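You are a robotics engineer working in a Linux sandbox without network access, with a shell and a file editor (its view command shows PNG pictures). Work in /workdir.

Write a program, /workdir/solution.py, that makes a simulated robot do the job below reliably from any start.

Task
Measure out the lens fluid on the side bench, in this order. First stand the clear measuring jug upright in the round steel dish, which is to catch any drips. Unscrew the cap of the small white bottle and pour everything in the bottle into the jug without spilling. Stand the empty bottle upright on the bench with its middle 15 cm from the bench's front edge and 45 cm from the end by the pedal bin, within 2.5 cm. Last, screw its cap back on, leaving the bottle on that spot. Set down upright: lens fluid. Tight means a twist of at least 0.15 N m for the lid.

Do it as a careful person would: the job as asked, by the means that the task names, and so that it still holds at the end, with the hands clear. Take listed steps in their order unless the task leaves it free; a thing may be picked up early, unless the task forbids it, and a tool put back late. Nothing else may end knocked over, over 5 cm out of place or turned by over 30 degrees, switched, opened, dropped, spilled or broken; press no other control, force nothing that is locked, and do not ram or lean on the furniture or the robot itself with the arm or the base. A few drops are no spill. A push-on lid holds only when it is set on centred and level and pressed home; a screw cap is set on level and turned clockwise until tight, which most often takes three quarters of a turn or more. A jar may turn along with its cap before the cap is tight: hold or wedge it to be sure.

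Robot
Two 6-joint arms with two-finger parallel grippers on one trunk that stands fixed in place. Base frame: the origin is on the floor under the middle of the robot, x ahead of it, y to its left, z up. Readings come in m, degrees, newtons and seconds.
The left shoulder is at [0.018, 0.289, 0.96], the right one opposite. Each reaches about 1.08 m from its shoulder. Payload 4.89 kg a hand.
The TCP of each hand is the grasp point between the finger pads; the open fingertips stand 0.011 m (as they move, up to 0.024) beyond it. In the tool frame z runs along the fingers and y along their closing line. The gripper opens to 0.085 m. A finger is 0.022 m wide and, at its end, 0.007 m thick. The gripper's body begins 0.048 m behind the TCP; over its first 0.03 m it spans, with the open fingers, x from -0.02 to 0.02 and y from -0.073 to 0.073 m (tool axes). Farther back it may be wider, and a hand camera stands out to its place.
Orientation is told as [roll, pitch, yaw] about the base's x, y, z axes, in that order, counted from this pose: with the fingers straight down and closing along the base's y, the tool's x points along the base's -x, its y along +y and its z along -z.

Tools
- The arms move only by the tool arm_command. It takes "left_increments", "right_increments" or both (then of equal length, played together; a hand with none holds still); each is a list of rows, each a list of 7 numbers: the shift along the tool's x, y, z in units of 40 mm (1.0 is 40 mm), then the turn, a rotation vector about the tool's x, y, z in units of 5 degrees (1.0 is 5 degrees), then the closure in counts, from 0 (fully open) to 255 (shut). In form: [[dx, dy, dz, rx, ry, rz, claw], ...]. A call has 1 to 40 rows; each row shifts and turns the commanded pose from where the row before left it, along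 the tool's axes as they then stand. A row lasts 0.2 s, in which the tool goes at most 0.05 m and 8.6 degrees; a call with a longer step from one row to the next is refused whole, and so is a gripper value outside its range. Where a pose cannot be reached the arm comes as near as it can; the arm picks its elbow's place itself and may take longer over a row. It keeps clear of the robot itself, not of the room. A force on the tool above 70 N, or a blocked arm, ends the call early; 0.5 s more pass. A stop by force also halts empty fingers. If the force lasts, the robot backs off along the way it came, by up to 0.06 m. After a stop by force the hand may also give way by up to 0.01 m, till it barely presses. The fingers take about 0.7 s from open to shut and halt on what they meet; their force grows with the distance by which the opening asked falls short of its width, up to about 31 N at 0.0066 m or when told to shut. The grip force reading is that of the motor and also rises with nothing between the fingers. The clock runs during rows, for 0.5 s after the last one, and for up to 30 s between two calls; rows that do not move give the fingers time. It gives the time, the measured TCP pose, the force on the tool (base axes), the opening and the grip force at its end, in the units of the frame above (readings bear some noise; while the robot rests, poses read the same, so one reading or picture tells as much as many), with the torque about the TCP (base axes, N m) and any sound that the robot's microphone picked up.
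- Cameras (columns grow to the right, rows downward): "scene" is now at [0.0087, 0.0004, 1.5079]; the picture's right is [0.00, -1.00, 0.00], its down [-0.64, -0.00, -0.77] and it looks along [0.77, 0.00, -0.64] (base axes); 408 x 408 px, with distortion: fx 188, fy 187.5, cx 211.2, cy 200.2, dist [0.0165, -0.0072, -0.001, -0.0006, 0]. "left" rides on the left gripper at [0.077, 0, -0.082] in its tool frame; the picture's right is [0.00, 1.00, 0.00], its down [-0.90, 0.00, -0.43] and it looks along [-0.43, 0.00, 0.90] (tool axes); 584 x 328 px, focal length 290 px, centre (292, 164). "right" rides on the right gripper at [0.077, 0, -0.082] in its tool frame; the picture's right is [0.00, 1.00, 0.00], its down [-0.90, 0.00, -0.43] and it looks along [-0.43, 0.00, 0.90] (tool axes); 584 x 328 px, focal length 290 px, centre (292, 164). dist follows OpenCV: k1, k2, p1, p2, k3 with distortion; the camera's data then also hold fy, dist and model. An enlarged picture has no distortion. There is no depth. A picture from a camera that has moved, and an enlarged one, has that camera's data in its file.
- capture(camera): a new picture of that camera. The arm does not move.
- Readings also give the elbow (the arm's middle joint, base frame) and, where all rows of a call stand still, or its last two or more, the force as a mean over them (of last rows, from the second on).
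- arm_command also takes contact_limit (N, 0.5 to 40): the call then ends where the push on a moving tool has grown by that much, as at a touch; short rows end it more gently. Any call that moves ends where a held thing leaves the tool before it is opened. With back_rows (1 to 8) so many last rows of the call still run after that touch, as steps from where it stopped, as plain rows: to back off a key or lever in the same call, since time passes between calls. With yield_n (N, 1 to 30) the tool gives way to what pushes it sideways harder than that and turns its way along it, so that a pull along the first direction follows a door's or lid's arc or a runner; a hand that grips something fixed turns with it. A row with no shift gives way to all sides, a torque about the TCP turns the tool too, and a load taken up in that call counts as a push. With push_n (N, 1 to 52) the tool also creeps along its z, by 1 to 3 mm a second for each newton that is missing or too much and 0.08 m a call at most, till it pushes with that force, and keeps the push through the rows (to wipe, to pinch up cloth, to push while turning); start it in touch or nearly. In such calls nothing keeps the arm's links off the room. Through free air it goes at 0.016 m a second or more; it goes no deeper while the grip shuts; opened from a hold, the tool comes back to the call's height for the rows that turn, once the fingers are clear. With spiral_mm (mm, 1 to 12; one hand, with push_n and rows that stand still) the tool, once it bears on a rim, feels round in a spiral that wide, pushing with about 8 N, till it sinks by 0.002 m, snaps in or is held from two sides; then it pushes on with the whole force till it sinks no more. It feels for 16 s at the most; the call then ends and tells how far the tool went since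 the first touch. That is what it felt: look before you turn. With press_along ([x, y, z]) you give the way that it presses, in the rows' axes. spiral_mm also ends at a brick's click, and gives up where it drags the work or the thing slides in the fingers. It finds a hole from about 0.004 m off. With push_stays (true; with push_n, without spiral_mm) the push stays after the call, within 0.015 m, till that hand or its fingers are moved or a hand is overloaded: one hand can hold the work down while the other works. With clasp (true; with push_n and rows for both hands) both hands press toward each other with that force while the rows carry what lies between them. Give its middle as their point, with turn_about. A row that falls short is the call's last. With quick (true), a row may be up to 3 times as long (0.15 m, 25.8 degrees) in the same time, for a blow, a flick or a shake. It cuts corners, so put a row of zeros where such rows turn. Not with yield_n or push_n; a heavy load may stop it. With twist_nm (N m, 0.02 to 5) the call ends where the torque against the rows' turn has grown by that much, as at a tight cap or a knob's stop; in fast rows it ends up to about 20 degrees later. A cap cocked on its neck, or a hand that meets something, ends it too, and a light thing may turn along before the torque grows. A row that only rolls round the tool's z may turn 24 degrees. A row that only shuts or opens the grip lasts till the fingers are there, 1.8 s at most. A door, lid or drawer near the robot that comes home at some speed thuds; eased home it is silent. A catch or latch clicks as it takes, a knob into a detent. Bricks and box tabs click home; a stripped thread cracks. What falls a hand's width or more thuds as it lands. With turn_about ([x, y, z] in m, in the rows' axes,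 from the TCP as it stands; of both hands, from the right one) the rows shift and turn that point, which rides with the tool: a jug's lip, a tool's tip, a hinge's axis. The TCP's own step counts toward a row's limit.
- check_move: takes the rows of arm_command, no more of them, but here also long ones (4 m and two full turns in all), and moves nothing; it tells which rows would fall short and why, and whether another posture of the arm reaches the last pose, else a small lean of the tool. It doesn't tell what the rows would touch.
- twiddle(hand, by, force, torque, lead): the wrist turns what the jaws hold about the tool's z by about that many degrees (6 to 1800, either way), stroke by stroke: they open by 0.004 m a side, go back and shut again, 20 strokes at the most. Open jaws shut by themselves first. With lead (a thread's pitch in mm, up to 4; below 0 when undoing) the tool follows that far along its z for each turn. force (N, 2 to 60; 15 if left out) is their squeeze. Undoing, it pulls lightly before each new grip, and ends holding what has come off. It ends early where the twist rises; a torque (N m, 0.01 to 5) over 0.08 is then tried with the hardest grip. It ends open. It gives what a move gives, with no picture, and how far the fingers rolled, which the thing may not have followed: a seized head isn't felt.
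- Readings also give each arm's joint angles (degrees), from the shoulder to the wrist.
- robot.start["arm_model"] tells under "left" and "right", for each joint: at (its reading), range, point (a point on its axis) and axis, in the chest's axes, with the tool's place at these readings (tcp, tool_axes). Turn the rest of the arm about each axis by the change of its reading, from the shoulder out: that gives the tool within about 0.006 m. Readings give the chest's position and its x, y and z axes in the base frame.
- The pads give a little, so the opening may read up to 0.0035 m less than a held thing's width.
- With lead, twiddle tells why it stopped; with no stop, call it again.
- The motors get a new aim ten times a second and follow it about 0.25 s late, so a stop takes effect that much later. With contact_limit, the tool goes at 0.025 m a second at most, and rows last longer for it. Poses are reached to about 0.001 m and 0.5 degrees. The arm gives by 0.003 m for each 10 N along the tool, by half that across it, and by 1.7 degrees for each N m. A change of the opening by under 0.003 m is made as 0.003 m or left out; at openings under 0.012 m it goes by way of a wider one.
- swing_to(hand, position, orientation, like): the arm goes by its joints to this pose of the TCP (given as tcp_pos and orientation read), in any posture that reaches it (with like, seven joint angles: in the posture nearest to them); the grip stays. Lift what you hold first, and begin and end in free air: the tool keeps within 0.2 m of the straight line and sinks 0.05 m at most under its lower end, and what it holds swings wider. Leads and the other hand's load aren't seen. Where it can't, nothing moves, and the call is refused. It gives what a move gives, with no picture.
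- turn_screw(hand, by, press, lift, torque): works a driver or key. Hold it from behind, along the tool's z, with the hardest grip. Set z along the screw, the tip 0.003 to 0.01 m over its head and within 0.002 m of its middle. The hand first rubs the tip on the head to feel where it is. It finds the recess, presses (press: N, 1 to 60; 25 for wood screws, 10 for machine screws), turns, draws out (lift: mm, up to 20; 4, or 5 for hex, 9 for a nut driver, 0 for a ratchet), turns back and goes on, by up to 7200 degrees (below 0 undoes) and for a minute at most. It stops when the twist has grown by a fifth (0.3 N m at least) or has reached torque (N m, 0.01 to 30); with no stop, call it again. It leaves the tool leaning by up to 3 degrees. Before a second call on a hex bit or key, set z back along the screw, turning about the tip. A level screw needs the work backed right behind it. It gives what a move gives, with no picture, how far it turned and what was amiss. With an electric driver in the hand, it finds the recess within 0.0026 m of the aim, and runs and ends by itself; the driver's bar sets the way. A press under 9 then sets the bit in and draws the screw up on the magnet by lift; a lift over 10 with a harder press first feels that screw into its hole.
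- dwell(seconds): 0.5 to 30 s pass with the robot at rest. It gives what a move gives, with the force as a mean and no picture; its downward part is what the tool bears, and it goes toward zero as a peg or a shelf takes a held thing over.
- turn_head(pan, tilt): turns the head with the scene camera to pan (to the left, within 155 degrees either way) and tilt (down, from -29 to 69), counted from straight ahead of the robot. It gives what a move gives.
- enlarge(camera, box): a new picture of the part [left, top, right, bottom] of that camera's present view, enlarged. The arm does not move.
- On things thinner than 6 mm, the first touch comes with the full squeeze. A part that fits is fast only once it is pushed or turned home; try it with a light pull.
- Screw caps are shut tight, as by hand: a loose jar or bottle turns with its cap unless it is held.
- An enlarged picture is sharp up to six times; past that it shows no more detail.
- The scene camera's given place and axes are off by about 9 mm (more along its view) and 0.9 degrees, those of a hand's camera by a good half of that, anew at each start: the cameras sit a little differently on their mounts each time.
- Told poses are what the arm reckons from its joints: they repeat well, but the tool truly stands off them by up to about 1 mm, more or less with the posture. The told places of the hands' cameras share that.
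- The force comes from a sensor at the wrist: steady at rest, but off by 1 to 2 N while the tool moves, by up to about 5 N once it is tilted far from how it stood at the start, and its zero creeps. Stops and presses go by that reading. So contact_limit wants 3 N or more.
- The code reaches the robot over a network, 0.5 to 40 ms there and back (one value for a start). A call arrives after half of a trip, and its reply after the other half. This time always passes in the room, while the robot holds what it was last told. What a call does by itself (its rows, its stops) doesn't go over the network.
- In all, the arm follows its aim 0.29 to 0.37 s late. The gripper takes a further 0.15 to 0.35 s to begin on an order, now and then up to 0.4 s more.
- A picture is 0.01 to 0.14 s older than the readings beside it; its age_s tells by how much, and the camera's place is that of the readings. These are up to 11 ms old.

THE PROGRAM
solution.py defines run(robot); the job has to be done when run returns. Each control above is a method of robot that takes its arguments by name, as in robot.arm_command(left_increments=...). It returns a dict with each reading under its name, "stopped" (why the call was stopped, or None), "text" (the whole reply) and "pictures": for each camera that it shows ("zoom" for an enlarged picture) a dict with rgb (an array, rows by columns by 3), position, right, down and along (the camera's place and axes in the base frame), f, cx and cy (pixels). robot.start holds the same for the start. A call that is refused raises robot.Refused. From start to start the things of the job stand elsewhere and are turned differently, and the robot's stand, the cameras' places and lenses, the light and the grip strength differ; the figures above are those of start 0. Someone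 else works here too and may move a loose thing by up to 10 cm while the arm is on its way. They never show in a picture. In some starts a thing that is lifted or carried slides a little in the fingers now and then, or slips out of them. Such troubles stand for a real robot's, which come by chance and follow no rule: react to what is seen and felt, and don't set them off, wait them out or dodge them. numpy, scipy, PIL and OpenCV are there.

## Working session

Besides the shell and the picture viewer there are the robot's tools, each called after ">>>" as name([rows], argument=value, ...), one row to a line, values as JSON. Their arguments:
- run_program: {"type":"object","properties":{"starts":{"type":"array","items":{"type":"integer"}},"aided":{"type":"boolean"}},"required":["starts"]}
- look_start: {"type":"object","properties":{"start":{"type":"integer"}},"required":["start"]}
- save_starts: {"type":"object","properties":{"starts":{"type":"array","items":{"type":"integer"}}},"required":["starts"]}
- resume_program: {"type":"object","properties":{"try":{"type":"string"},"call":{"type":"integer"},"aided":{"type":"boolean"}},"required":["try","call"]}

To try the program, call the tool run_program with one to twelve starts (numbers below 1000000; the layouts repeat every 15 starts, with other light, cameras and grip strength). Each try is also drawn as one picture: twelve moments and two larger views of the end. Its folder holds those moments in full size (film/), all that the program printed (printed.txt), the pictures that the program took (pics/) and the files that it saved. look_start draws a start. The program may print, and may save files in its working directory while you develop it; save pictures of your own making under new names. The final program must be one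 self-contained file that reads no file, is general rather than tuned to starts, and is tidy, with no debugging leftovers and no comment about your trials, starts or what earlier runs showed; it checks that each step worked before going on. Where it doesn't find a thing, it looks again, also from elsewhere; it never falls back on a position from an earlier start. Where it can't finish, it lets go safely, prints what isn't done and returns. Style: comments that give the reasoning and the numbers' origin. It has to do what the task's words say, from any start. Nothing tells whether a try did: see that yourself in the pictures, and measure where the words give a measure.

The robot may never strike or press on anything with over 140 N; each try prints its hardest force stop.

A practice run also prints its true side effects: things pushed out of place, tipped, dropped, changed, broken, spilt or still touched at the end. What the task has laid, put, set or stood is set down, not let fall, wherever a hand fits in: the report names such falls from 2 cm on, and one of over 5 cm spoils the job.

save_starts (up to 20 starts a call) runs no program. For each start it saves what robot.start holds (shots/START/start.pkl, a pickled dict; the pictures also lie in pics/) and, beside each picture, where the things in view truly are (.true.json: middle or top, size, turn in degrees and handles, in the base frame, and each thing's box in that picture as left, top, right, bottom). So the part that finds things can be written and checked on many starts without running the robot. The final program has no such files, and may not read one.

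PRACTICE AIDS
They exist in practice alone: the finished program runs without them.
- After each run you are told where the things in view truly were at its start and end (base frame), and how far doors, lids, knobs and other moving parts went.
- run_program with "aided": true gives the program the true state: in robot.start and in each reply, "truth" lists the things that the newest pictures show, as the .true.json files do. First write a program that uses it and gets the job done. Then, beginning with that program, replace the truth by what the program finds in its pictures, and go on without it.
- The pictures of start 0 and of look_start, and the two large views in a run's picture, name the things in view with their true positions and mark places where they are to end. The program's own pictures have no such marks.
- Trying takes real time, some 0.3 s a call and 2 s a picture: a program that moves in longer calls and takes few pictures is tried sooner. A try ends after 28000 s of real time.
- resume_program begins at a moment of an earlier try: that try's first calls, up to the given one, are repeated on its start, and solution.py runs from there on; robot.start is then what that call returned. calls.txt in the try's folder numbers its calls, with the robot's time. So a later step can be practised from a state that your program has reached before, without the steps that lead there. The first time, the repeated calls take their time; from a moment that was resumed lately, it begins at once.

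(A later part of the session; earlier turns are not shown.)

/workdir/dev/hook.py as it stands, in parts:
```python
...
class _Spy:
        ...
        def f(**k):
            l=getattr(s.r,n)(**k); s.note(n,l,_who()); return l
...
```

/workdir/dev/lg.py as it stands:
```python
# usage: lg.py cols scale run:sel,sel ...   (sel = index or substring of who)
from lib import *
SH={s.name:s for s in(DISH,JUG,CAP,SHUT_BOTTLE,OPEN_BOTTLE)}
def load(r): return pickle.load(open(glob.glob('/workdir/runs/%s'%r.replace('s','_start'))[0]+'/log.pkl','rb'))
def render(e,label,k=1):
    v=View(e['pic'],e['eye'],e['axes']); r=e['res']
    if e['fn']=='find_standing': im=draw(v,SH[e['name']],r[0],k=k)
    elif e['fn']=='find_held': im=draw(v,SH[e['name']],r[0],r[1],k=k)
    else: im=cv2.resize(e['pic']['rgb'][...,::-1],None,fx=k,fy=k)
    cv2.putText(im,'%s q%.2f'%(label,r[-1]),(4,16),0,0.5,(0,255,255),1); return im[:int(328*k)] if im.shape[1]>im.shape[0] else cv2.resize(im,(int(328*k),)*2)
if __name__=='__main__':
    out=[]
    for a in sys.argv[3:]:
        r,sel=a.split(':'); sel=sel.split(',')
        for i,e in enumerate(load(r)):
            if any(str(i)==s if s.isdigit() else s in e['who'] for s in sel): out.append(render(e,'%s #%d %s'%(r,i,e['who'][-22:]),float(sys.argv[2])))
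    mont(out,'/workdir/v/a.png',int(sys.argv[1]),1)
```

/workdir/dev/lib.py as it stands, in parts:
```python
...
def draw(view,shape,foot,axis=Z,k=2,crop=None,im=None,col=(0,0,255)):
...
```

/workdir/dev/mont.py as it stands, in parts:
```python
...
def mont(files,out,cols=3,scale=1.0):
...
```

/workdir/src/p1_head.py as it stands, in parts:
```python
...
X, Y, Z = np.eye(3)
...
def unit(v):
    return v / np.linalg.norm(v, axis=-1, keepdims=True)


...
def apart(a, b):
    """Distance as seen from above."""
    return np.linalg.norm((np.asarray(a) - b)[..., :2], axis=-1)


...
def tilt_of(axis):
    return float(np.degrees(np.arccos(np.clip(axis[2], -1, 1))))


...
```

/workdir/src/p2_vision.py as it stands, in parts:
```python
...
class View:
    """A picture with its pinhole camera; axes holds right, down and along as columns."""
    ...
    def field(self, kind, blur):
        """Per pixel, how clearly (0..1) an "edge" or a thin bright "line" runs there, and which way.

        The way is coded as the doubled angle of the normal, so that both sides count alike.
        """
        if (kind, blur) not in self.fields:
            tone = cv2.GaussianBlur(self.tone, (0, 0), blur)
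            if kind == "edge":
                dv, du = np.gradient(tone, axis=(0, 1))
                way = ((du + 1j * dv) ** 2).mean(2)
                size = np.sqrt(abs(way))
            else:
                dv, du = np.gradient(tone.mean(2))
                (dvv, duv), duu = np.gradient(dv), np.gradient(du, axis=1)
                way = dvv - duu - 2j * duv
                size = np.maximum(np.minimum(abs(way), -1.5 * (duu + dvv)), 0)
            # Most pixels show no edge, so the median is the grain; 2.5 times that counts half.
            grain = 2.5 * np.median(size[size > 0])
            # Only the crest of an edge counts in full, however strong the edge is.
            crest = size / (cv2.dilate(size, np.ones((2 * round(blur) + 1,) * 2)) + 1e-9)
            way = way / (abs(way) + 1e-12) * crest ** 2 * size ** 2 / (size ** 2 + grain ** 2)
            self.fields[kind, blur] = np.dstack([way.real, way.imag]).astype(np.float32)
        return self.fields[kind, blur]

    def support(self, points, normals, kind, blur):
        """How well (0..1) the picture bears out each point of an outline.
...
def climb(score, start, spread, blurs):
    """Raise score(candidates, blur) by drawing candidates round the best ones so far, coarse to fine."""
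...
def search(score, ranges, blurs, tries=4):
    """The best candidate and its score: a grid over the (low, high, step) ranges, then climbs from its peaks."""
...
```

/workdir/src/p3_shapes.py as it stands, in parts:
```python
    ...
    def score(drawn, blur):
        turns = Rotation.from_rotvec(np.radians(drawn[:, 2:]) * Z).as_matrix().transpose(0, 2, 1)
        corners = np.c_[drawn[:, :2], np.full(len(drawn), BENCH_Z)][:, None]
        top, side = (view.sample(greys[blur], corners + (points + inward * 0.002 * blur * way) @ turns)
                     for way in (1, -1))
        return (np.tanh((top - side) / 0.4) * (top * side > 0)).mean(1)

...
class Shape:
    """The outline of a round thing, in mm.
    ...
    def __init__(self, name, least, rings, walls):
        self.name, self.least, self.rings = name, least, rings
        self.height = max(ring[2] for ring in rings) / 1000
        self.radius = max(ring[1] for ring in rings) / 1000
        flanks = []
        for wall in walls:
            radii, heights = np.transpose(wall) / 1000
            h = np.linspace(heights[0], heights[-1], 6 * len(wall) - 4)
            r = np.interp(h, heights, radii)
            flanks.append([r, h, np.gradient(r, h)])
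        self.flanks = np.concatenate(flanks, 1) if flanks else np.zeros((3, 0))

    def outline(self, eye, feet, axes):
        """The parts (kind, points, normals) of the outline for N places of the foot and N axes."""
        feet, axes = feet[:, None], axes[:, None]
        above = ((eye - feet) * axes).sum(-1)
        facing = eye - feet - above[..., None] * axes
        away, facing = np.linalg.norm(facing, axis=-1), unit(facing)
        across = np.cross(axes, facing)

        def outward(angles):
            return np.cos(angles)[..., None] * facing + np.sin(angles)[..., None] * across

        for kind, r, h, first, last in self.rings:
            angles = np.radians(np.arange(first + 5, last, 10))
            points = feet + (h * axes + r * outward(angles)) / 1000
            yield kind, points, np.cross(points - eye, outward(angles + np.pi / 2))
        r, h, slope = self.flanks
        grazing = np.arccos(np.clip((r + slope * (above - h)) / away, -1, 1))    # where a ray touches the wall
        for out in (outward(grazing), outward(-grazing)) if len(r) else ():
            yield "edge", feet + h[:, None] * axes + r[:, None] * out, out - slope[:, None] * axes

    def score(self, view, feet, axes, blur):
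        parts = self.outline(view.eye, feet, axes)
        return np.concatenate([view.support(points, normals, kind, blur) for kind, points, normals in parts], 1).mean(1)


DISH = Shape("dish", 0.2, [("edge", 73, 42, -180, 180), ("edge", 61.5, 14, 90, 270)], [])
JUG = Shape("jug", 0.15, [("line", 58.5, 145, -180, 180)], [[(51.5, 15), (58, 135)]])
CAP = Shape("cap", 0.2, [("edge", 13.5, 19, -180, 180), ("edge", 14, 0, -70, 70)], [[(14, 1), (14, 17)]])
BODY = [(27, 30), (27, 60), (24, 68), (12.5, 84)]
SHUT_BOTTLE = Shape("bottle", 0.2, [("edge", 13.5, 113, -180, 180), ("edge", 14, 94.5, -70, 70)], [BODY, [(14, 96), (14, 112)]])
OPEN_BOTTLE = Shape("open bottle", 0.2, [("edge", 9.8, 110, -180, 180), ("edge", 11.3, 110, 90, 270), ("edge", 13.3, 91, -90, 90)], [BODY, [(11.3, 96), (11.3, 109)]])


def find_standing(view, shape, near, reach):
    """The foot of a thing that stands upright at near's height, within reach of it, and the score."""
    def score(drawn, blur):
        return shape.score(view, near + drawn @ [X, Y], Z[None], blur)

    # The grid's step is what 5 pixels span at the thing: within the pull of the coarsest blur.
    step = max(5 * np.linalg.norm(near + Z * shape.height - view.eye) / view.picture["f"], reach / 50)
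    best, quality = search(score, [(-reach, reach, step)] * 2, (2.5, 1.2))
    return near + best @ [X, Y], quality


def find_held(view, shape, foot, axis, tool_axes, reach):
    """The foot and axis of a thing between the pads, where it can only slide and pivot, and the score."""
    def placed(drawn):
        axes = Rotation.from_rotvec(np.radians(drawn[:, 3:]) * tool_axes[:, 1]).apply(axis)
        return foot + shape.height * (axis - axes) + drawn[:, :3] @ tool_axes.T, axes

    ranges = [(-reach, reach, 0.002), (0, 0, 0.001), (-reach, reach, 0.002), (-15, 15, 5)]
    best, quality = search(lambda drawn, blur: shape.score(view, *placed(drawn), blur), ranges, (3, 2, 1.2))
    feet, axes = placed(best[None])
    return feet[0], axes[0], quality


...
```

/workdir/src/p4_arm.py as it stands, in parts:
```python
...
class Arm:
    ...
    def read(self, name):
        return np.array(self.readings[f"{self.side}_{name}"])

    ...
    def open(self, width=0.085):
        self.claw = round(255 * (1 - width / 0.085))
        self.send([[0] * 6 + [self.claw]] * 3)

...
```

View /workdir/v/a.png

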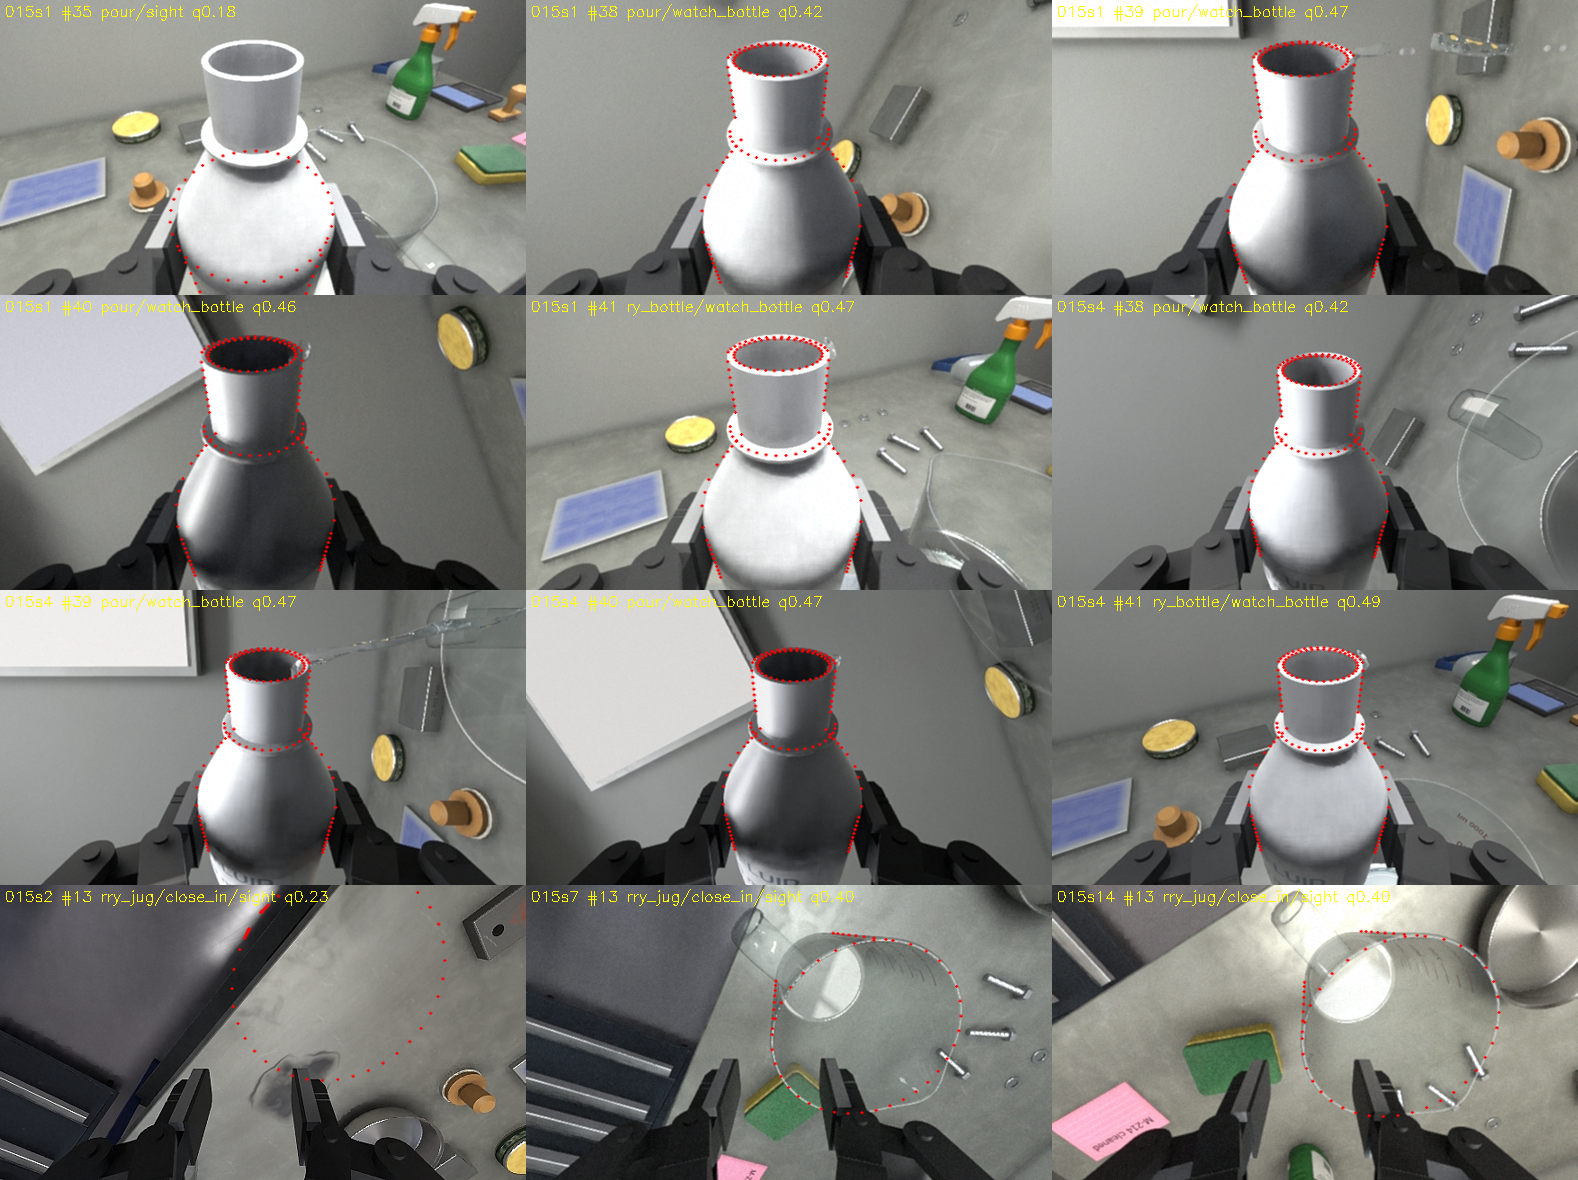

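```bash
cd /workdir
python - <<'E'
s=open('src/p3_shapes.py').read()
a=s.index("    def score(self, view, feet, axes, blur):"); b=s.index("DISH = Shape")
s=s[:a]+'''    def score(self, view, feet, axes, blur):
        """The share (0..1) of the outline's length in the picture that the picture bears out."""
        borne, whole = 0, 1e-9
        for kind, points, normals in self.outline(view.eye, feet, axes):
            lengths = np.linalg.norm(np.gradient(unit(points - view.eye), axis=1), axis=-1) * normals.any(-1)
            borne = borne + (lengths * view.support(points, normals, kind, blur)).sum(1)
            whole = whole + lengths.sum(1)
        return borne / whole


'''+s[b:]
a=s.index("        grazing = "); b=s.index("    def score(self, view")
s=s[:a]+'''        grazing = (r + slope * (above - h)) / away      # the cosine of the angle at which a ray touches the wall
        for side in (1, -1) if len(r) else ():
            out = outward(side * np.arccos(np.clip(grazing, -1, 1)))
            normals = (out - slope[:, None] * axes) * (abs(grazing) < 1)[..., None]
            yield "edge", feet + h[:, None] * axes + r[:, None] * out, normals

'''+s[b:]
s=s.replace('''        r, h, slope = self.flanks
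        grazing = (r + slope * (above - h)) / away      # the cosine of the angle at which a ray touches the wall
        for side in (1, -1) if len(r) else ():
''','''        for (r, h, slope), side in itertools.product(self.flanks, (1, -1)):
            grazing = (r + slope * (above - h)) / away  # the cosine of the angle at which a ray touches the wall
''')
s=s.replace('''        flanks = []
''','''        self.flanks = []
''').replace('''            flanks.append([r, h, np.gradient(r, h)])
        self.flanks = np.concatenate(flanks, 1) if flanks else np.zeros((3, 0))
''','''            self.flanks.append((r, h, np.gradient(r, h)))
''')
open('src/p3_shapes.py','w').write(s)
E
cd dev && cat > t9.py <<'E'
# tune shape sizes: per part, mean support as function of (dr, dh) at the fitted poses
from lg import *
runs=sys.argv[1].split(',')
E=[e for r in runs for d in sorted(glob.glob(f'../runs/{r}_*/log.pkl')) for e in pickle.load(open(d,'rb'))]
for name in sys.argv[2:]:
    sh=SH[name]; S=[e for e in E if e['name']==name and e['err'] is not None and np.linalg.norm(e['err'])<0.005 and 'guess' not in e['who']]
    S=S[::max(1,len(S)//40)]; P=[]
    for e in S:
        v=View(e['pic'],e['eye'],e['axes'])
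        if e['fn']=='find_held': f,a,q=find_held(v,sh,e['res'][0],e['res'][1],e['args'][2],0.004)
        else: f,q=find_standing(v,sh,e['res'][0],0.004); a=Z
        P.append((v,f,a,q,f-e['res'][0]+e['err'],e))
    print(name,len(S),'q',np.mean([p[3] for p in P]).round(3))
    for w in sorted({p[5]['who'][-20:] for p in P}):
        x=np.array([p[4] for p in P if p[5]['who'][-20:]==w])*1000; print('   ',w,len(x),x.mean(0).round(1),x.std(0).round(1))
    def sc(s): return np.mean([s.score(v,f[None],a[None],1.2)[0] for v,f,a,*_ in P])
    for ring in sh.rings:
        k=0.3 if ring[1]<30 else 0.6
        for kind in('edge','line'):
            R=[(sc(Shape('',0,[(kind,ring[1]+dr,ring[2]+dh,*ring[3:])],[])),ring[1]+dr,ring[2]+dh) for dr in np.arange(-4,5)*k for dh in np.arange(-4,5)*k*1.3]
            print(' ',ring,kind,'now %.2f'%R[40][0],'best',np.round(max(R),2))
    for r,h,sl in sh.flanks:
        o=''
        for i in range(0,len(r),2):
            R=[(sc(Shape('',0,[('edge',1e-6,1,0,20)],[[(1000*r[i]+d-sl[i],1000*h[i]-1),(1000*r[i]+d+sl[i],1000*h[i]+1)]])),1000*r[i]+d) for d in np.arange(-3,3.1,.25)]
            o+=' h%.0f r%.1f->%.1f(%.2f)'%(h[i]*1000,r[i]*1000,max(R)[1],max(R)[0])
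        print('  ',o)
E
time python t9.py 014,015 dish jug bottle "open bottle" cap
```

```text
dish 27 q 0.421
    stand_jug/locate 19 [ 1.6 -0.8  0. ] [1.5 1.9 0. ]
    y_jug/close_in/sight 8 [ 1.5 -1.6  0. ] [0.6 1.5 0. ]
  ('edge', 73, 42, -180, 180) edge now 0.39 best [ 0.39 73.   42.  ]
  ('edge', 73, 42, -180, 180) line now 0.12 best [ 0.22 75.4  39.66]
  ('edge', 61.5, 14, 90, 270) edge now 0.51 best [ 0.52 62.1  12.44]
  ('edge', 61.5, 14, 90, 270) line now 0.14 best [ 0.46 60.3  11.66]
jug 32 q 0.371
    pour/sight 6 [ 1.1 -0.3  0.5] [2.1 1.4 0. ]
    stand_jug/locate 16 [ 1.4 -0.7  0.5] [1.8 1.  0. ]
    y_jug/close_in/sight 10 [ 0.8 -0.4  0.5] [1.3 0.8 0. ]
  ('line', 58.5, 145, -180, 180) edge now 0.15 best [  0.34  57.9  143.44]
  ('line', 58.5, 145, -180, 180) line now 0.40 best [  0.4  58.5 145. ]
    h15 r51.5->52.0(0.30) h49 r53.4->54.1(0.39) h84 r55.2->56.5(0.43) h118 r57.1->58.3(0.40)
bottle 42 q 0.443
    /fetch_bottle/locate 5 [ 0.6 -0.2  0. ] [2.1 1.2 0. ]
    _bottle/watch_bottle 16 [ 1.2 -1.   0.4] [1.1 0.8 0.4]
    e/stand_bottle/sight 3 [-0.  -0.5  0. ] [0.3 0.3 0. ]
    le/grip_bottle/sight 8 [ 0.1 -0.   0. ] [0.9 0.5 0. ]
    ottle/close_in/sight 8 [ 0.5 -0.5  0. ] [1.  0.9 0. ]
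    withdraw/locate 2 [-2.   0.4  0. ] [0.1 1.9 0. ]
  ('edge', 13.5, 113, -180, 180) edge now 0.69 best [  0.69  13.5  113.  ]
  ('edge', 13.5, 113, -180, 180) line now 0.29 best [  0.52  13.2  113.  ]
  ('edge', 14, 94.5, -70, 70) edge now 0.32 best [ 0.35 13.7  94.11]
  ('edge', 14, 94.5, -70, 70) line now 0.09 best [ 0.15 14.9  92.94]
    h30 r27.0->27.0(0.25) h36 r27.0->27.0(0.30) h41 r27.0->27.2(0.34) h47 r27.0->27.0(0.40) h53 r27.0->26.5(0.50) h58 r27.0->26.8(0.57) h64 r25.5->24.5(0.55) h70 r22.7->21.7(0.20) h75 r18.6->18.9(0.09) h81 r14.5->12.0(0.03)
    h96 r14.0->14.0(0.46) h101 r14.0->14.0(0.41) h105 r14.0->14.0(0.36) h110 r14.0->14.0(0.28)
open bottle 59 q 0.408
    _bottle/watch_bottle 20 [ 0.5 -0.3 -0.9] [1.4 0.8 0.7]
    bottle/unscrew/sight 6 [-0.4  0.1  0. ] [1.  0.9 0. ]
    e/stand_bottle/sight 3 [-0.9  0.1  0. ] [0.3 0.5 0. ]
    le/grip_bottle/sight 4 [-0.6 -0.1  0. ] [1.  0.6 0. ]
    pour/watch_bottle 26 [ 0.7  0.  -0.5] [1.5 0.9 0.9]
  ('edge', 9.8, 110, -180, 180) edge now 0.49 best [  0.56  10.4  110.39]
  ('edge', 9.8, 110, -180, 180) line now 0.11 best [  0.37  10.4  111.17]
  ('edge', 11.3, 110, 90, 270) edge now 0.50 best [  0.52  10.1  110.78]
  ('edge', 11.3, 110, 90, 270) line now 0.24 best [  0.41  10.1  111.17]
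  ('edge', 13.3, 91, -90, 90) edge now 0.42 best [ 0.47 14.2  91.78]
  ('edge', 13.3, 91, -90, 90) line now 0.19 best [ 0.38 13.6  92.17]
    h30 r27.0->27.0(0.33) h36 r27.0->27.0(0.32) h41 r27.0->27.0(0.32) h47 r27.0->27.2(0.56) h53 r27.0->27.2(0.54) h58 r27.0->26.8(0.51) h64 r25.5->25.0(0.52) h70 r22.7->22.2(0.48) h75 r18.6->19.1(0.37) h81 r14.5->16.3(0.01)
    h96 r11.3->11.1(0.47) h100 r11.3->11.3(0.46) h103 r11.3->11.3(0.49) h107 r11.3->11.3(0.43)
cap 16 q 0.634
    bottle/unscrew/sight 9 [-0.4  0.4  0. ] [0.3 0.8 0. ]
    lose_bottle/seat_cap 7 [ 1.   0.6 -1.5] [0.4 0.4 0.5]
  ('edge', 13.5, 19, -180, 180) edge now 0.81 best [ 0.81 13.5  19.  ]
  ('edge', 13.5, 19, -180, 180) line now 0.07 best [ 0.71 12.6  19.  ]
  ('edge', 14, 0, -70, 70) edge now 0.39 best [ 0.39 14.    0.  ]
  ('edge', 14, 0, -70, 70) line now 0.11 best [ 0.35 14.6  -0.39]
    h1 r14.0->14.0(0.41) h6 r14.0->14.2(0.28) h10 r14.0->17.0(0.25) h15 r14.0->13.2(0.38)
real	0m53.043s
user	0m52.409s
sys	0m0.816s
```

```bash
cd /workdir/dev && cat > t10.py <<'E'
from lg import *
from scipy.optimize import minimize
P=[]
for d in sorted(glob.glob('../runs/01[45]_*/log.pkl')):
    L=pickle.load(open(d,'rb'))
    for i,e in enumerate(L):
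        if e['who']=='open_bottle/unscrew/sight' and e['name']=='open bottle':
            c=L[i-2]; v0=View(c['pic'],c['eye'],c['axes']); f,q=find_standing(v0,SHUT_BOTTLE,c['res'][0],.003)
            P.append((View(e['pic'],c['eye'],c['axes']),f))
out=[]
for v,f in P[:7]:
    o=''
    for nm,r,h,a,b in(('in',9.6,110,-180,180),('out',11.2,110,-180,180),('fl',13.8,91.5,-120,120)):
        def sc(D,blur): return np.array([Shape('',0,[('edge',d[0],h,a,b)],[]).score(v,(f+[d[1]/1000,d[2]/1000,0])[None],Z[None],blur)[0] for d in D])
        bb,q=climb(sc,[r,0,0],[.3,.5,.5],(1.5,1)); o+=' %s %s %.2f'%(nm,bb.round(2),q)
    print(o)
    out.append(draw(v,Shape('',0,[('edge',9.6,110,-180,180),('edge',11.2,110,-180,180),('edge',13.8,91.5,-120,120)],[[(27,30),(27,58),(24.7,64),(22,70),(14,83)],[(11.2,96),(11.2,109)]]),f,k=2.4,crop=(420,640)))
mont(out[:4],'../v/a.png',4,1)
E
python t10.py
```

```text
 in [ 9.5  -0.97  0.51] 0.85 out [10.49  0.08  0.12] 0.55 fl [13.59 -1.33  0.78] 0.69
 in [ 9.29 -1.01  0.5 ] 0.79 out [11.06 -0.82  0.38] 0.76 fl [13.59 -1.51  0.72] 0.69
 in [ 9.5  -0.98  0.23] 0.85 out [10.58  0.03 -0.59] 0.49 fl [13.55 -1.54  0.55] 0.69
 in [ 9.87  1.03 -0.45] 0.82 out [10.66  0.26  0.07] 0.65 fl [13.89  0.01 -0.29] 0.66
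 in [ 9.63 -0.77  0.25] 0.86 out [10.46 -1.67  0.59] 0.68 fl [13.83 -1.41  0.64] 0.71
 in [ 9.63 -0.02 -0.19] 0.85 out [11.61  0.45 -0.26] 0.64 fl [13.81 -1.07  0.33] 0.71
 in [ 9.63 -0.28  0.28] 0.85 out [10.34 -1.2   0.59] 0.69 fl [13.74 -1.25  0.6 ] 0.68
```

View /workdir/v/a.png

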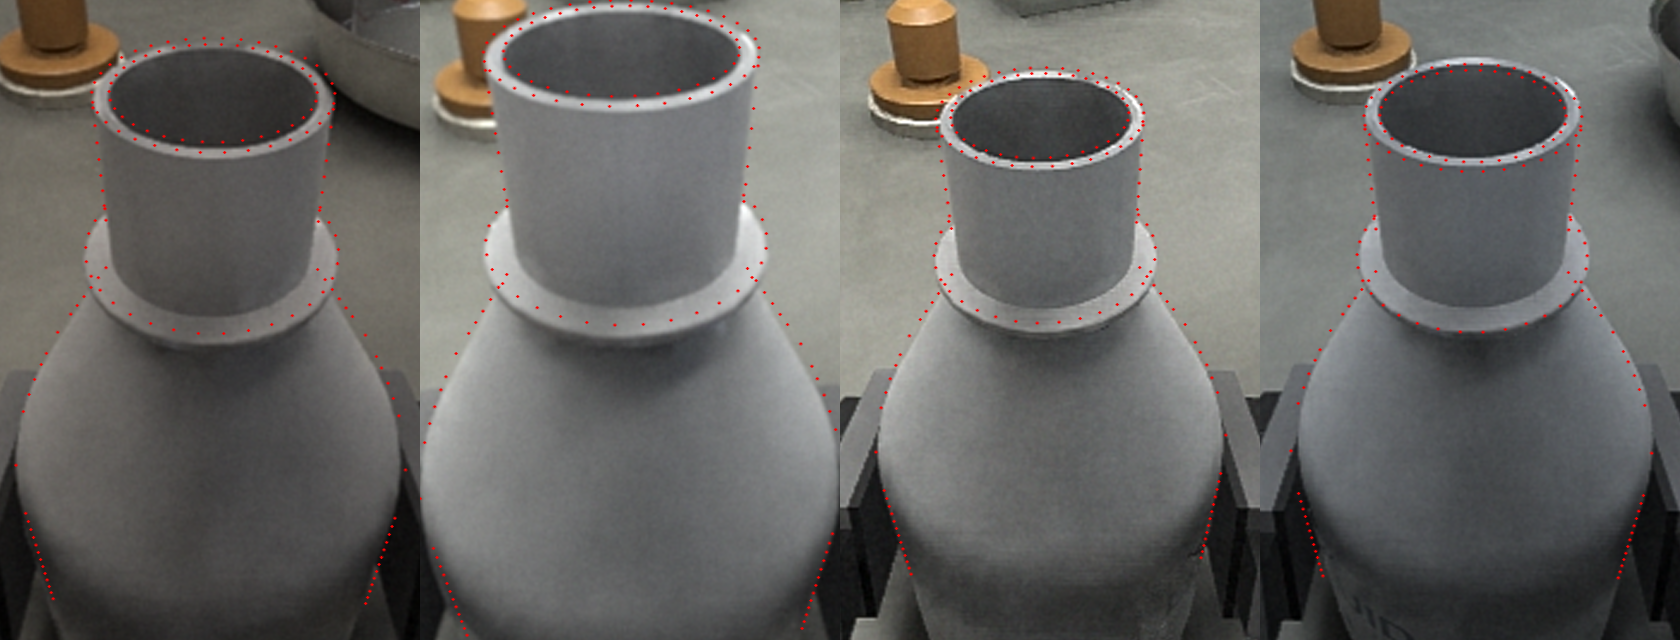

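```bash
cd /workdir && python - <<'E'
s=open('src/p3_shapes.py').read()
a=s.index('DISH = Shape('); b=s.index("def find_standing")
s=s[:a]+'''DISH = Shape("dish", 0.2, [("edge", 73, 42, -180, 180), ("edge", 62, 13, 90, 270)], [])
JUG = Shape("jug", 0.18, [("line", 58.5, 145, -180, 180)], [[(52, 15), (59.4, 135)]])
CAP = Shape("cap", 0.3, [("edge", 13.5, 19, -180, 180), ("edge", 14, 0, -70, 70)], [[(14, 1), (14, 17)]])
BOTTLE_BODY = [(27, 30), (27, 57), (24.7, 63.5), (16, 79)]
SHUT_BOTTLE = Shape("bottle", 0.25, [("edge", 13.5, 113, -180, 180), ("edge", 13.8, 94.2, -70, 70)],
                    [BOTTLE_BODY, [(14, 96), (14, 112)]])
OPEN_BOTTLE = Shape("open bottle", 0.25, [("edge", 9.5, 109.7, -180, 180), ("edge", 13.7, 90.7, -110, 110)],
                    [BOTTLE_BODY, [(11, 95), (11, 108)]])


'''+s[b:]
open('src/p3_shapes.py','w').write(s)
E
cd dev; cat > t11.py <<'E'
# re-run all logged fits; true score vs best false score
from lg import *
from collections import defaultdict
from multiprocessing import Pool
def one(d):
    R=[]
    for i,e in enumerate(pickle.load(open(d,'rb'))):
        if e['err'] is None or not e['name'] or (len(sys.argv)>2 and e['name'] not in sys.argv[2:]): continue
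        sh=SH[e['name']]; v=View(e['pic'],e['eye'],e['axes']); T=e['res'][0]-e['err']; tag=d.split('/')[2].replace('_start','s')+':%d'%i
        key=(e['name'],e['who'][-18:],e['fn'][5:9])
        if e['fn']=='find_standing':
            if e['T'][e['name'].split()[-1]]['tilt']>8: continue
            near,reach=e['args'][:2]; f,q=find_standing(v,sh,near,reach); tol=.05 if 'guess' in e['who'] else .012
            inside=abs(T-near)[:2].max()<reach-.02*(reach>.1) and abs(T[2]-near[2])<.005
            class M(Shape):
                def __init__(s): s.__dict__=sh.__dict__
                def score(s,view,feet,axes,blur): return Shape.score(s,view,feet,axes,blur)*(apart(feet,T)>max(tol,.025))
            qf=find_standing(v,M(),near,max(reach,.05))[1]
            R.append((key,tag,q if inside and apart(f,T)<tol else None,qf,inside and apart(f,T)>=tol,f-T))
        elif e['fn']=='find_held':
            t=e['T'][e['name'].split()[-1]]; f,a,q=find_held(v,sh,*e['args']); er=f+a*t['size'][2]/2-t['centre']; er=np.r_[er,(tilt_of(a)-t['tilt'])/1000]; ok=np.linalg.norm(er)<.007
            R.append((key,tag,q if ok else None,0 if ok else q,not ok,er))
    return R
D=[d for r in sys.argv[1].split(',') for d in sorted(glob.glob(f'../runs/{r}_*/log.pkl'))]
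G=defaultdict(list)
for R in Pool(2).map(one,D):
    for r in R: G[r[0]].append(r)
for k in sorted(G):
    t=sorted((r[2],r[1]) for r in G[k] if r[2]); f=sorted((r[3],r[1]) for r in G[k]); er=np.array([r[5] for r in G[k] if r[2]])*1000
    if t: print(*k,len(t),'true min %.2f %s med %.2f'%(*t[0],t[len(t)//2][0]),'false max %.2f %s'%f[-1],'bad',[r[1] for r in G[k] if r[4]][:4],er.mean(0).round(1),er.std(0).round(1))
E
export OMP_NUM_THREADS=1; time python t11.py 014,015
```

```text
bottle /grip_bottle/sight stan 16 true min 0.38 015s12:41 med 0.47 false max 0.20 014s0:30 bad [] [ 0.4 -0.4  0. ] [0.7 0.8 0. ]
bottle etch_bottle/locate stan 8 true min 0.48 015s11:22 med 0.51 false max 0.23 015s14:29 bad [] [ 0.8 -0.3  0. ] [2.1 1.9 0. ]
bottle ottle/watch_bottle held 30 true min 0.53 015s11:27 med 0.57 false max 0.00 015s8:29 bad [] [ 0.8 -0.7  0.5 -0.7] [0.8 0.6 0.5 1.4]
bottle stand_bottle/sight stan 8 true min 0.42 015s12:40 med 0.49 false max 0.15 015s14:38 bad [] [ 0.2 -0.2  0. ] [0.4 0.6 0. ]
bottle tle/close_in/sight stan 16 true min 0.46 015s1:23 med 0.53 false max 0.25 015s1:24 bad [] [ 0.8 -0.5  0. ] [1.  0.8 0. ]
bottle tle/locate/guesses stan 11 true min 0.49 015s8:19 med 0.55 false max 0.31 015s1:21 bad [] [-3.2  5.   0. ] [10.4  7.1  0. ]
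bottle withdraw/locate stan 6 true min 0.46 015s1:48 med 0.52 false max 0.24 015s8:50 bad [] [ 1.3 -0.7  0. ] [2.2 1.7 0. ]
cap se_bottle/seat_cap held 9 true min 0.42 014s0:51 med 0.68 false max 0.00 015s8:49 bad [] [ 1.   0.6 -1.7  2.1] [0.4 0.4 0.6 0.7]
cap ttle/unscrew/sight stan 9 true min 0.56 014s0:31 med 0.59 false max 0.22 015s12:42 bad [] [-0.4  0.4  0. ] [0.3 0.8 0. ]
dish jug/close_in/sight stan 8 true min 0.30 015s12:24 med 0.39 false max 0.18 015s4:14 bad [] [ 1.9 -1.9  0. ] [0.7 1.3 0. ]
dish jug/locate/guesses stan 13 true min 0.38 015s2:2 med 0.45 false max 0.34 015s8:2 bad [] [-4.7  4.6  0. ] [14.7  5.5  0. ]
dish stand_jug/locate stan 22 true min 0.39 015s12:5 med 0.47 false max 0.20 015s12:5 bad [] [ 1.9 -1.3  0. ] [2.1 2.2 0. ]
jug jug/close_in/sight stan 10 true min 0.29 015s12:22 med 0.49 false max 0.16 015s14:13 bad ['015s7:19'] [ 0.9 -0.5  0.5] [1.4 0.9 0. ]
jug jug/locate/guesses stan 9 true min 0.27 015s12:17 med 0.30 false max 0.24 015s7:7 bad ['015s2:8'] [-2.1  4.2  0.5] [13.5  9.6  0. ]
jug pour/sight stan 3 true min 0.19 015s14:44 med 0.21 false max 0.19 015s4:35 bad ['014s0:35', '015s11:37', '015s12:46', '015s4:35'] [1.1 0.2 0.5] [3.2 1.6 0. ]
jug stand_jug/locate stan 19 true min 0.18 015s14:17 med 0.40 false max 0.20 015s8:17 bad [] [ 1.9 -0.8  0.5] [1.9 1.1 0. ]
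open bottle /grip_bottle/sight stan 7 true min 0.42 015s4:47 med 0.53 false max 0.18 015s1:46 bad [] [ 0.5 -0.5  0. ] [0.8 0.7 0. ]
open bottle ottle/watch_bottle held 38 true min 0.48 015s8:43 med 0.64 false max 0.15 015s11:47 bad ['015s11:47'] [ 0.1 -0.2  0.5  0.7] [1.1 0.5 0.5 1.2]
open bottle pour/watch_bottle held 56 true min 0.44 015s11:40 med 0.61 false max 0.00 015s8:41 bad [] [-0.  -0.3  0.3  0.3] [0.9 0.7 0.7 0.8]
open bottle stand_bottle/sight stan 7 true min 0.44 015s4:46 med 0.49 false max 0.20 015s1:45 bad [] [ 0.4 -0.4  0. ] [0.6 0.3 0. ]
open bottle ttle/unscrew/sight stan 9 true min 0.41 015s12:43 med 0.55 false max 0.19 015s1:32 bad [] [ 0.3 -0.3  0. ] [0.8 0.7 0. ]
real	1m21.809s
user	2m31.010s
sys	0m1.305s
```

```bash
cd /workdir/dev; cat > t12.py <<'E'
from lg import *
out=[];o2=[]
for a in sys.argv[1:]:
    r,i=a.split(':'); e=load(r)[int(i)]; v=View(e['pic'],e['eye'],e['axes']); f,q=find_standing(v,JUG,*e['args']); T=e['res'][0]-e['err']; print(a,q,f-T)
    k=1.7 if 'guess' not in e['who'] else 2.5
    out.append(draw(v,JUG,f,k=k,crop=(400,400)))
    F=np.linalg.norm(v.field('line',1.2),axis=2); G=np.linalg.norm(v.field('edge',1.2),axis=2)
    im=cv2.resize((np.dstack([G,F,F*0.6])*255).astype(np.uint8),None,fx=k,fy=k); o2.append(draw(v,JUG,f,k=k,crop=(400,400),im=im))
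mont(out+o2,'../v/a.png',len(out),1)
E
python t12.py 015s14:17 015s8:17 015s2:8 015s12:17;  grep -B8 -A3 "#19 " ../runs/015_start7/trace.txt | sed -E 's/ L \[[^R]*R / /; s/find_//' | cut -c1-170
```

```text
015s14:17 0.17835385129984652 [0.0038 0.001  0.0005]
015s8:17 0.3821892057830695 [-0.0007  0.0005  0.0005]
015s2:8 0.1452458871241081 [-0.0371  0.0834  0.0005]
015s12:17 0.273712308649004 [-0.0094 -0.0005  0.0005]
stand_jug/locate arm_c 50.9 [0.7918, -0.1457, 1.1333] 0.2 0.0851 [0.0, -0.5, -0.4] 0.01  
stand_jug/locate dwell 52.0 [0.7922, -0.1453, 1.1332] 0.2 0.0851 [0.0, 0.0, -0.2] 0.0  
   #16 stand_jug/locate standing jug q 0.27 [ 0.7543 -0.1991  0.85  ] err [-61.2 -58.7 -13.5] 
   #17 stand_jug/locate standing jug q 0.27 [ 0.7538 -0.1986  0.864 ] err [-61.7 -58.2   0.5] 
   #18 stand_jug spout  q 0.10 88.0 err None spout 88 err 103
stand_jug/carry_jug arm_c 54.0 [0.7922, -0.1453, 1.1332] 0.2 0.04 [-0.1, -0.1, -0.1] 0.0  
stand_jug/carry_jug/close_in arm_c 57.0 [0.6989, -0.217, 1.0602] -72.0 0.04 [0.9, 0.0, -0.5] 0.01  
carry_jug/close_in/sight dwell 58.0 [0.6986, -0.2169, 1.0605] -72.0 0.04 [0.3, -0.3, -0.1] 0.0  
   #19 carry_jug/close_in/sight standing jug q 0.12 [ 0.6441 -0.2038  0.864 ] err [-171.5  -63.5    0.5] 
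stand_jug arm_c 60.0 [0.6986, -0.2169, 1.0605] -72.0 0.0851 [0.3, -0.3, 0.1] 0.0  
stand_jug/locate arm_c 63.0 [0.7374, -0.1458, 1.134] -0.1 0.0851 [-0.2, -0.3, -0.4] 0.01  
stand_jug/locate dwell 64.0 [0.7374, -0.1458, 1.1338] -0.2 0.0851 [0.0, -0.4, -0.4] 0.01  
```

View /workdir/v/a.png

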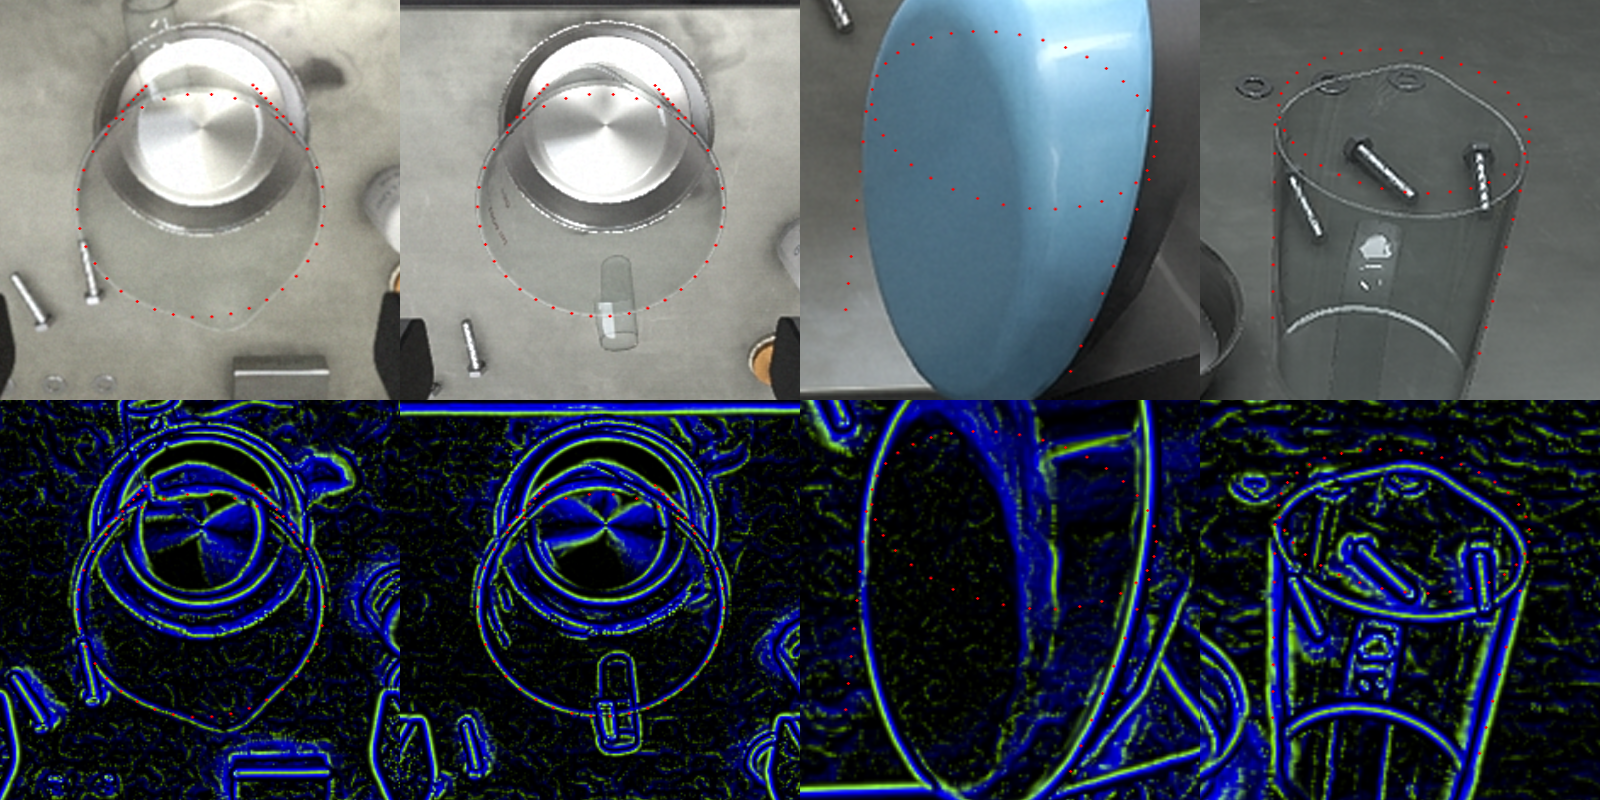

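```bash
cd /workdir && python - <<'E'
s=open('src/p3_shapes.py').read()
a=s.index('def find_standing'); b=s.index("def find_held")
s=s[:a]+'''def find_standing(view, shape, near, reach):
    """The foot of a thing that stands upright at near's height, within reach of it, and the score."""
    def score(drawn, blur):
        feet = near + drawn[:, :2] @ [X, Y]
        # The camera's own error can make the thing look up to 3 % nearer or farther than it is.
        farther = 0.03 * np.tanh(drawn[:, 2:]) * (feet + Z * shape.height - view.eye)
        return shape.score(view, feet + farther, Z[None], blur)

    # The grid's step is what 5 pixels span at the thing: within the pull of the coarsest blur.
    step = max(5 * np.linalg.norm(near + Z * shape.height - view.eye) / view.picture["f"], reach / 50)
    best, quality = search(score, [(-reach, reach, step)] * 2 + [(0, 0, 0.7)], (2.5, 1.2))
    find_standing.scale = 0.03 * np.tanh(best[2])
    return near + best[:2] @ [X, Y], quality


'''+s[b:]
open('src/p3_shapes.py','w').write(s)
s=open('dev/t11.py').read()
s=s.replace("tol=.05 if","scl=find_standing.scale; tol=.05 if").replace("apart(f,T)>=tol,f-T))","apart(f,T)>=tol,np.r_[(f-T)[:2],scl/10]))")
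open('dev/t11.py','w').write(s)
E
cd dev; export OMP_NUM_THREADS=1; python t11.py 014,015 | grep stan\ 
```

```text
bottle /grip_bottle/sight stan 16 true min 0.41 015s12:35 med 0.53 false max 0.21 015s11:25 bad [] [ 0.6 -0.5 -0.9] [0.9 0.8 1.1]
bottle etch_bottle/locate stan 8 true min 0.48 015s11:22 med 0.54 false max 0.23 015s14:29 bad [] [ 0.8 -0.2 -1.5] [2.1 1.8 1.5]
bottle stand_bottle/sight stan 8 true min 0.43 015s14:38 med 0.49 false max 0.17 015s14:38 bad [] [ 0.1 -0.1 -1.1] [0.5 0.7 1. ]
bottle tle/close_in/sight stan 16 true min 0.49 015s1:23 med 0.54 false max 0.25 015s1:24 bad [] [ 0.8 -0.5 -0.3] [1.  0.8 1. ]
bottle tle/locate/guesses stan 11 true min 0.52 015s8:19 med 0.55 false max 0.32 015s1:21 bad [] [-3.1  5.   0.4] [10.2  7.1  2. ]
bottle withdraw/locate stan 6 true min 0.49 015s1:48 med 0.53 false max 0.24 015s8:50 bad [] [ 1.2 -0.6 -2. ] [2.2 1.7 0.5]
cap ttle/unscrew/sight stan 9 true min 0.56 014s0:31 med 0.60 false max 0.23 014s0:49 bad [] [-0.4  0.4 -0.6] [0.3 0.8 0.5]
dish jug/close_in/sight stan 8 true min 0.31 015s12:24 med 0.38 false max 0.18 015s8:14 bad [] [ 1.3 -1.7  0.2] [0.4 1.5 1.1]
dish jug/locate/guesses stan 13 true min 0.40 015s2:2 med 0.53 false max 0.41 015s1:2 bad [] [-3.8  4.3 -1.6] [15.1  5.8  1.7]
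dish stand_jug/locate stan 22 true min 0.37 015s11:15 med 0.48 false max 0.22 015s12:25 bad [] [ 1.5 -1.3  0.8] [2.5 2.3 0.9]
jug jug/close_in/sight stan 10 true min 0.34 015s12:22 med 0.51 false max 0.18 015s14:19 bad ['015s7:19'] [ 0.8 -0.5  0.1] [1.3 0.8 0.3]
jug jug/locate/guesses stan 9 true min 0.30 014s0:8 med 0.45 false max 0.28 015s12:16 bad ['015s2:8'] [-3.6  4.6  0.9] [16.   8.8  2.1]
jug pour/sight stan 4 true min 0.21 015s8:36 med 0.26 false max 0.20 015s4:35 bad ['014s0:35', '015s11:37', '015s12:46', '015s7:40'] [ 0.8  0.5 -0.9] [2.5 1.4 1.6]
jug stand_jug/locate stan 19 true min 0.24 015s14:17 med 0.41 false max 0.22 015s2:10 bad [] [ 1.7 -0.8 -0.4] [1.9 1.1 0.4]
open bottle /grip_bottle/sight stan 7 true min 0.54 015s1:46 med 0.60 false max 0.19 015s1:46 bad [] [ 0.6 -0.5 -1.4] [0.8 0.7 1.2]
open bottle stand_bottle/sight stan 7 true min 0.52 015s1:45 med 0.57 false max 0.21 015s1:45 bad [] [ 0.7 -0.5 -1.6] [0.6 0.3 0.7]
open bottle ttle/unscrew/sight stan 9 true min 0.51 015s12:43 med 0.58 false max 0.20 015s1:32 bad [] [ 0.5 -0.4 -1.3] [0.9 0.7 0.9]
```

```bash
cd /workdir/dev; export OMP_NUM_THREADS=1; cp ../src/p2_vision.py /tmp/p2; cp ../src/p3_shapes.py /tmp/p3
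t(){ echo "== $1"; python t11.py 014,015 jug | grep -v pour | cut -c1-110; cp /tmp/p2 ../src/p2_vision.py; cp /tmp/p3 ../src/p3_shapes.py; }
sed -i 's/grain = 2.5 \*/grain = (2.5 if kind=="edge" else 1.5) */' ../src/p2_vision.py; t grain1.5
sed -i 's/(0, 0, 0.7)\], (2.5, 1.2))/(0, 0, 0.7)], (2.5, 1.2, 0.8))/' ../src/p3_shapes.py; t blur.8
sed -i 's/\[\[(52, 15), (59.4, 135)\]\]/[]/' ../src/p3_shapes.py; t noflank
sed -i 's/crest \*\* 2/crest/' ../src/p2_vision.py; t crest1
```

```text
== grain1.5
jug jug/close_in/sight stan 10 true min 0.34 015s12:22 med 0.52 false max 0.18 015s14:19 bad ['015s7:19'] [ 0.
jug jug/locate/guesses stan 9 true min 0.31 014s0:8 med 0.46 false max 0.28 015s12:7 bad ['015s2:8'] [-3.6  4.
jug stand_jug/locate stan 19 true min 0.19 015s14:17 med 0.42 false max 0.26 015s2:10 bad [] [ 1.6 -0.8 -0.3] 
== blur.8
jug jug/close_in/sight stan 10 true min 0.30 015s12:22 med 0.47 false max 0.16 015s14:19 bad ['015s7:19'] [ 0.
jug jug/locate/guesses stan 9 true min 0.29 014s0:8 med 0.39 false max 0.23 015s7:7 bad ['015s2:8'] [-3.6  4.6
jug stand_jug/locate stan 19 true min 0.23 015s7:22 med 0.38 false max 0.19 015s8:17 bad [] [ 1.6 -0.8 -0.3] [
== noflank
jug jug/close_in/sight stan 10 true min 0.30 015s12:22 med 0.49 false max 0.12 015s14:21 bad ['015s7:19'] [ 0.
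jug jug/locate/guesses stan 9 true min 0.32 014s0:8 med 0.42 false max 0.33 015s14:8 bad ['015s2:8'] [-3.4  5.
jug stand_jug/locate stan 19 true min 0.12 015s7:22 med 0.38 false max 0.26 015s2:10 bad [] [ 1.5 -0.9 -0.4] [
== crest1
jug jug/close_in/sight stan 10 true min 0.37 015s12:22 med 0.56 false max 0.20 015s2:39 bad ['015s7:19'] [ 0.8
jug jug/locate/guesses stan 9 true min 0.35 014s0:8 med 0.54 false max 0.34 015s12:16 bad ['015s2:8'] [-3.5  4
jug stand_jug/locate stan 19 true min 0.22 015s14:17 med 0.46 false max 0.27 015s2:10 bad [] [ 1.7 -0.7 -0.3] 
```

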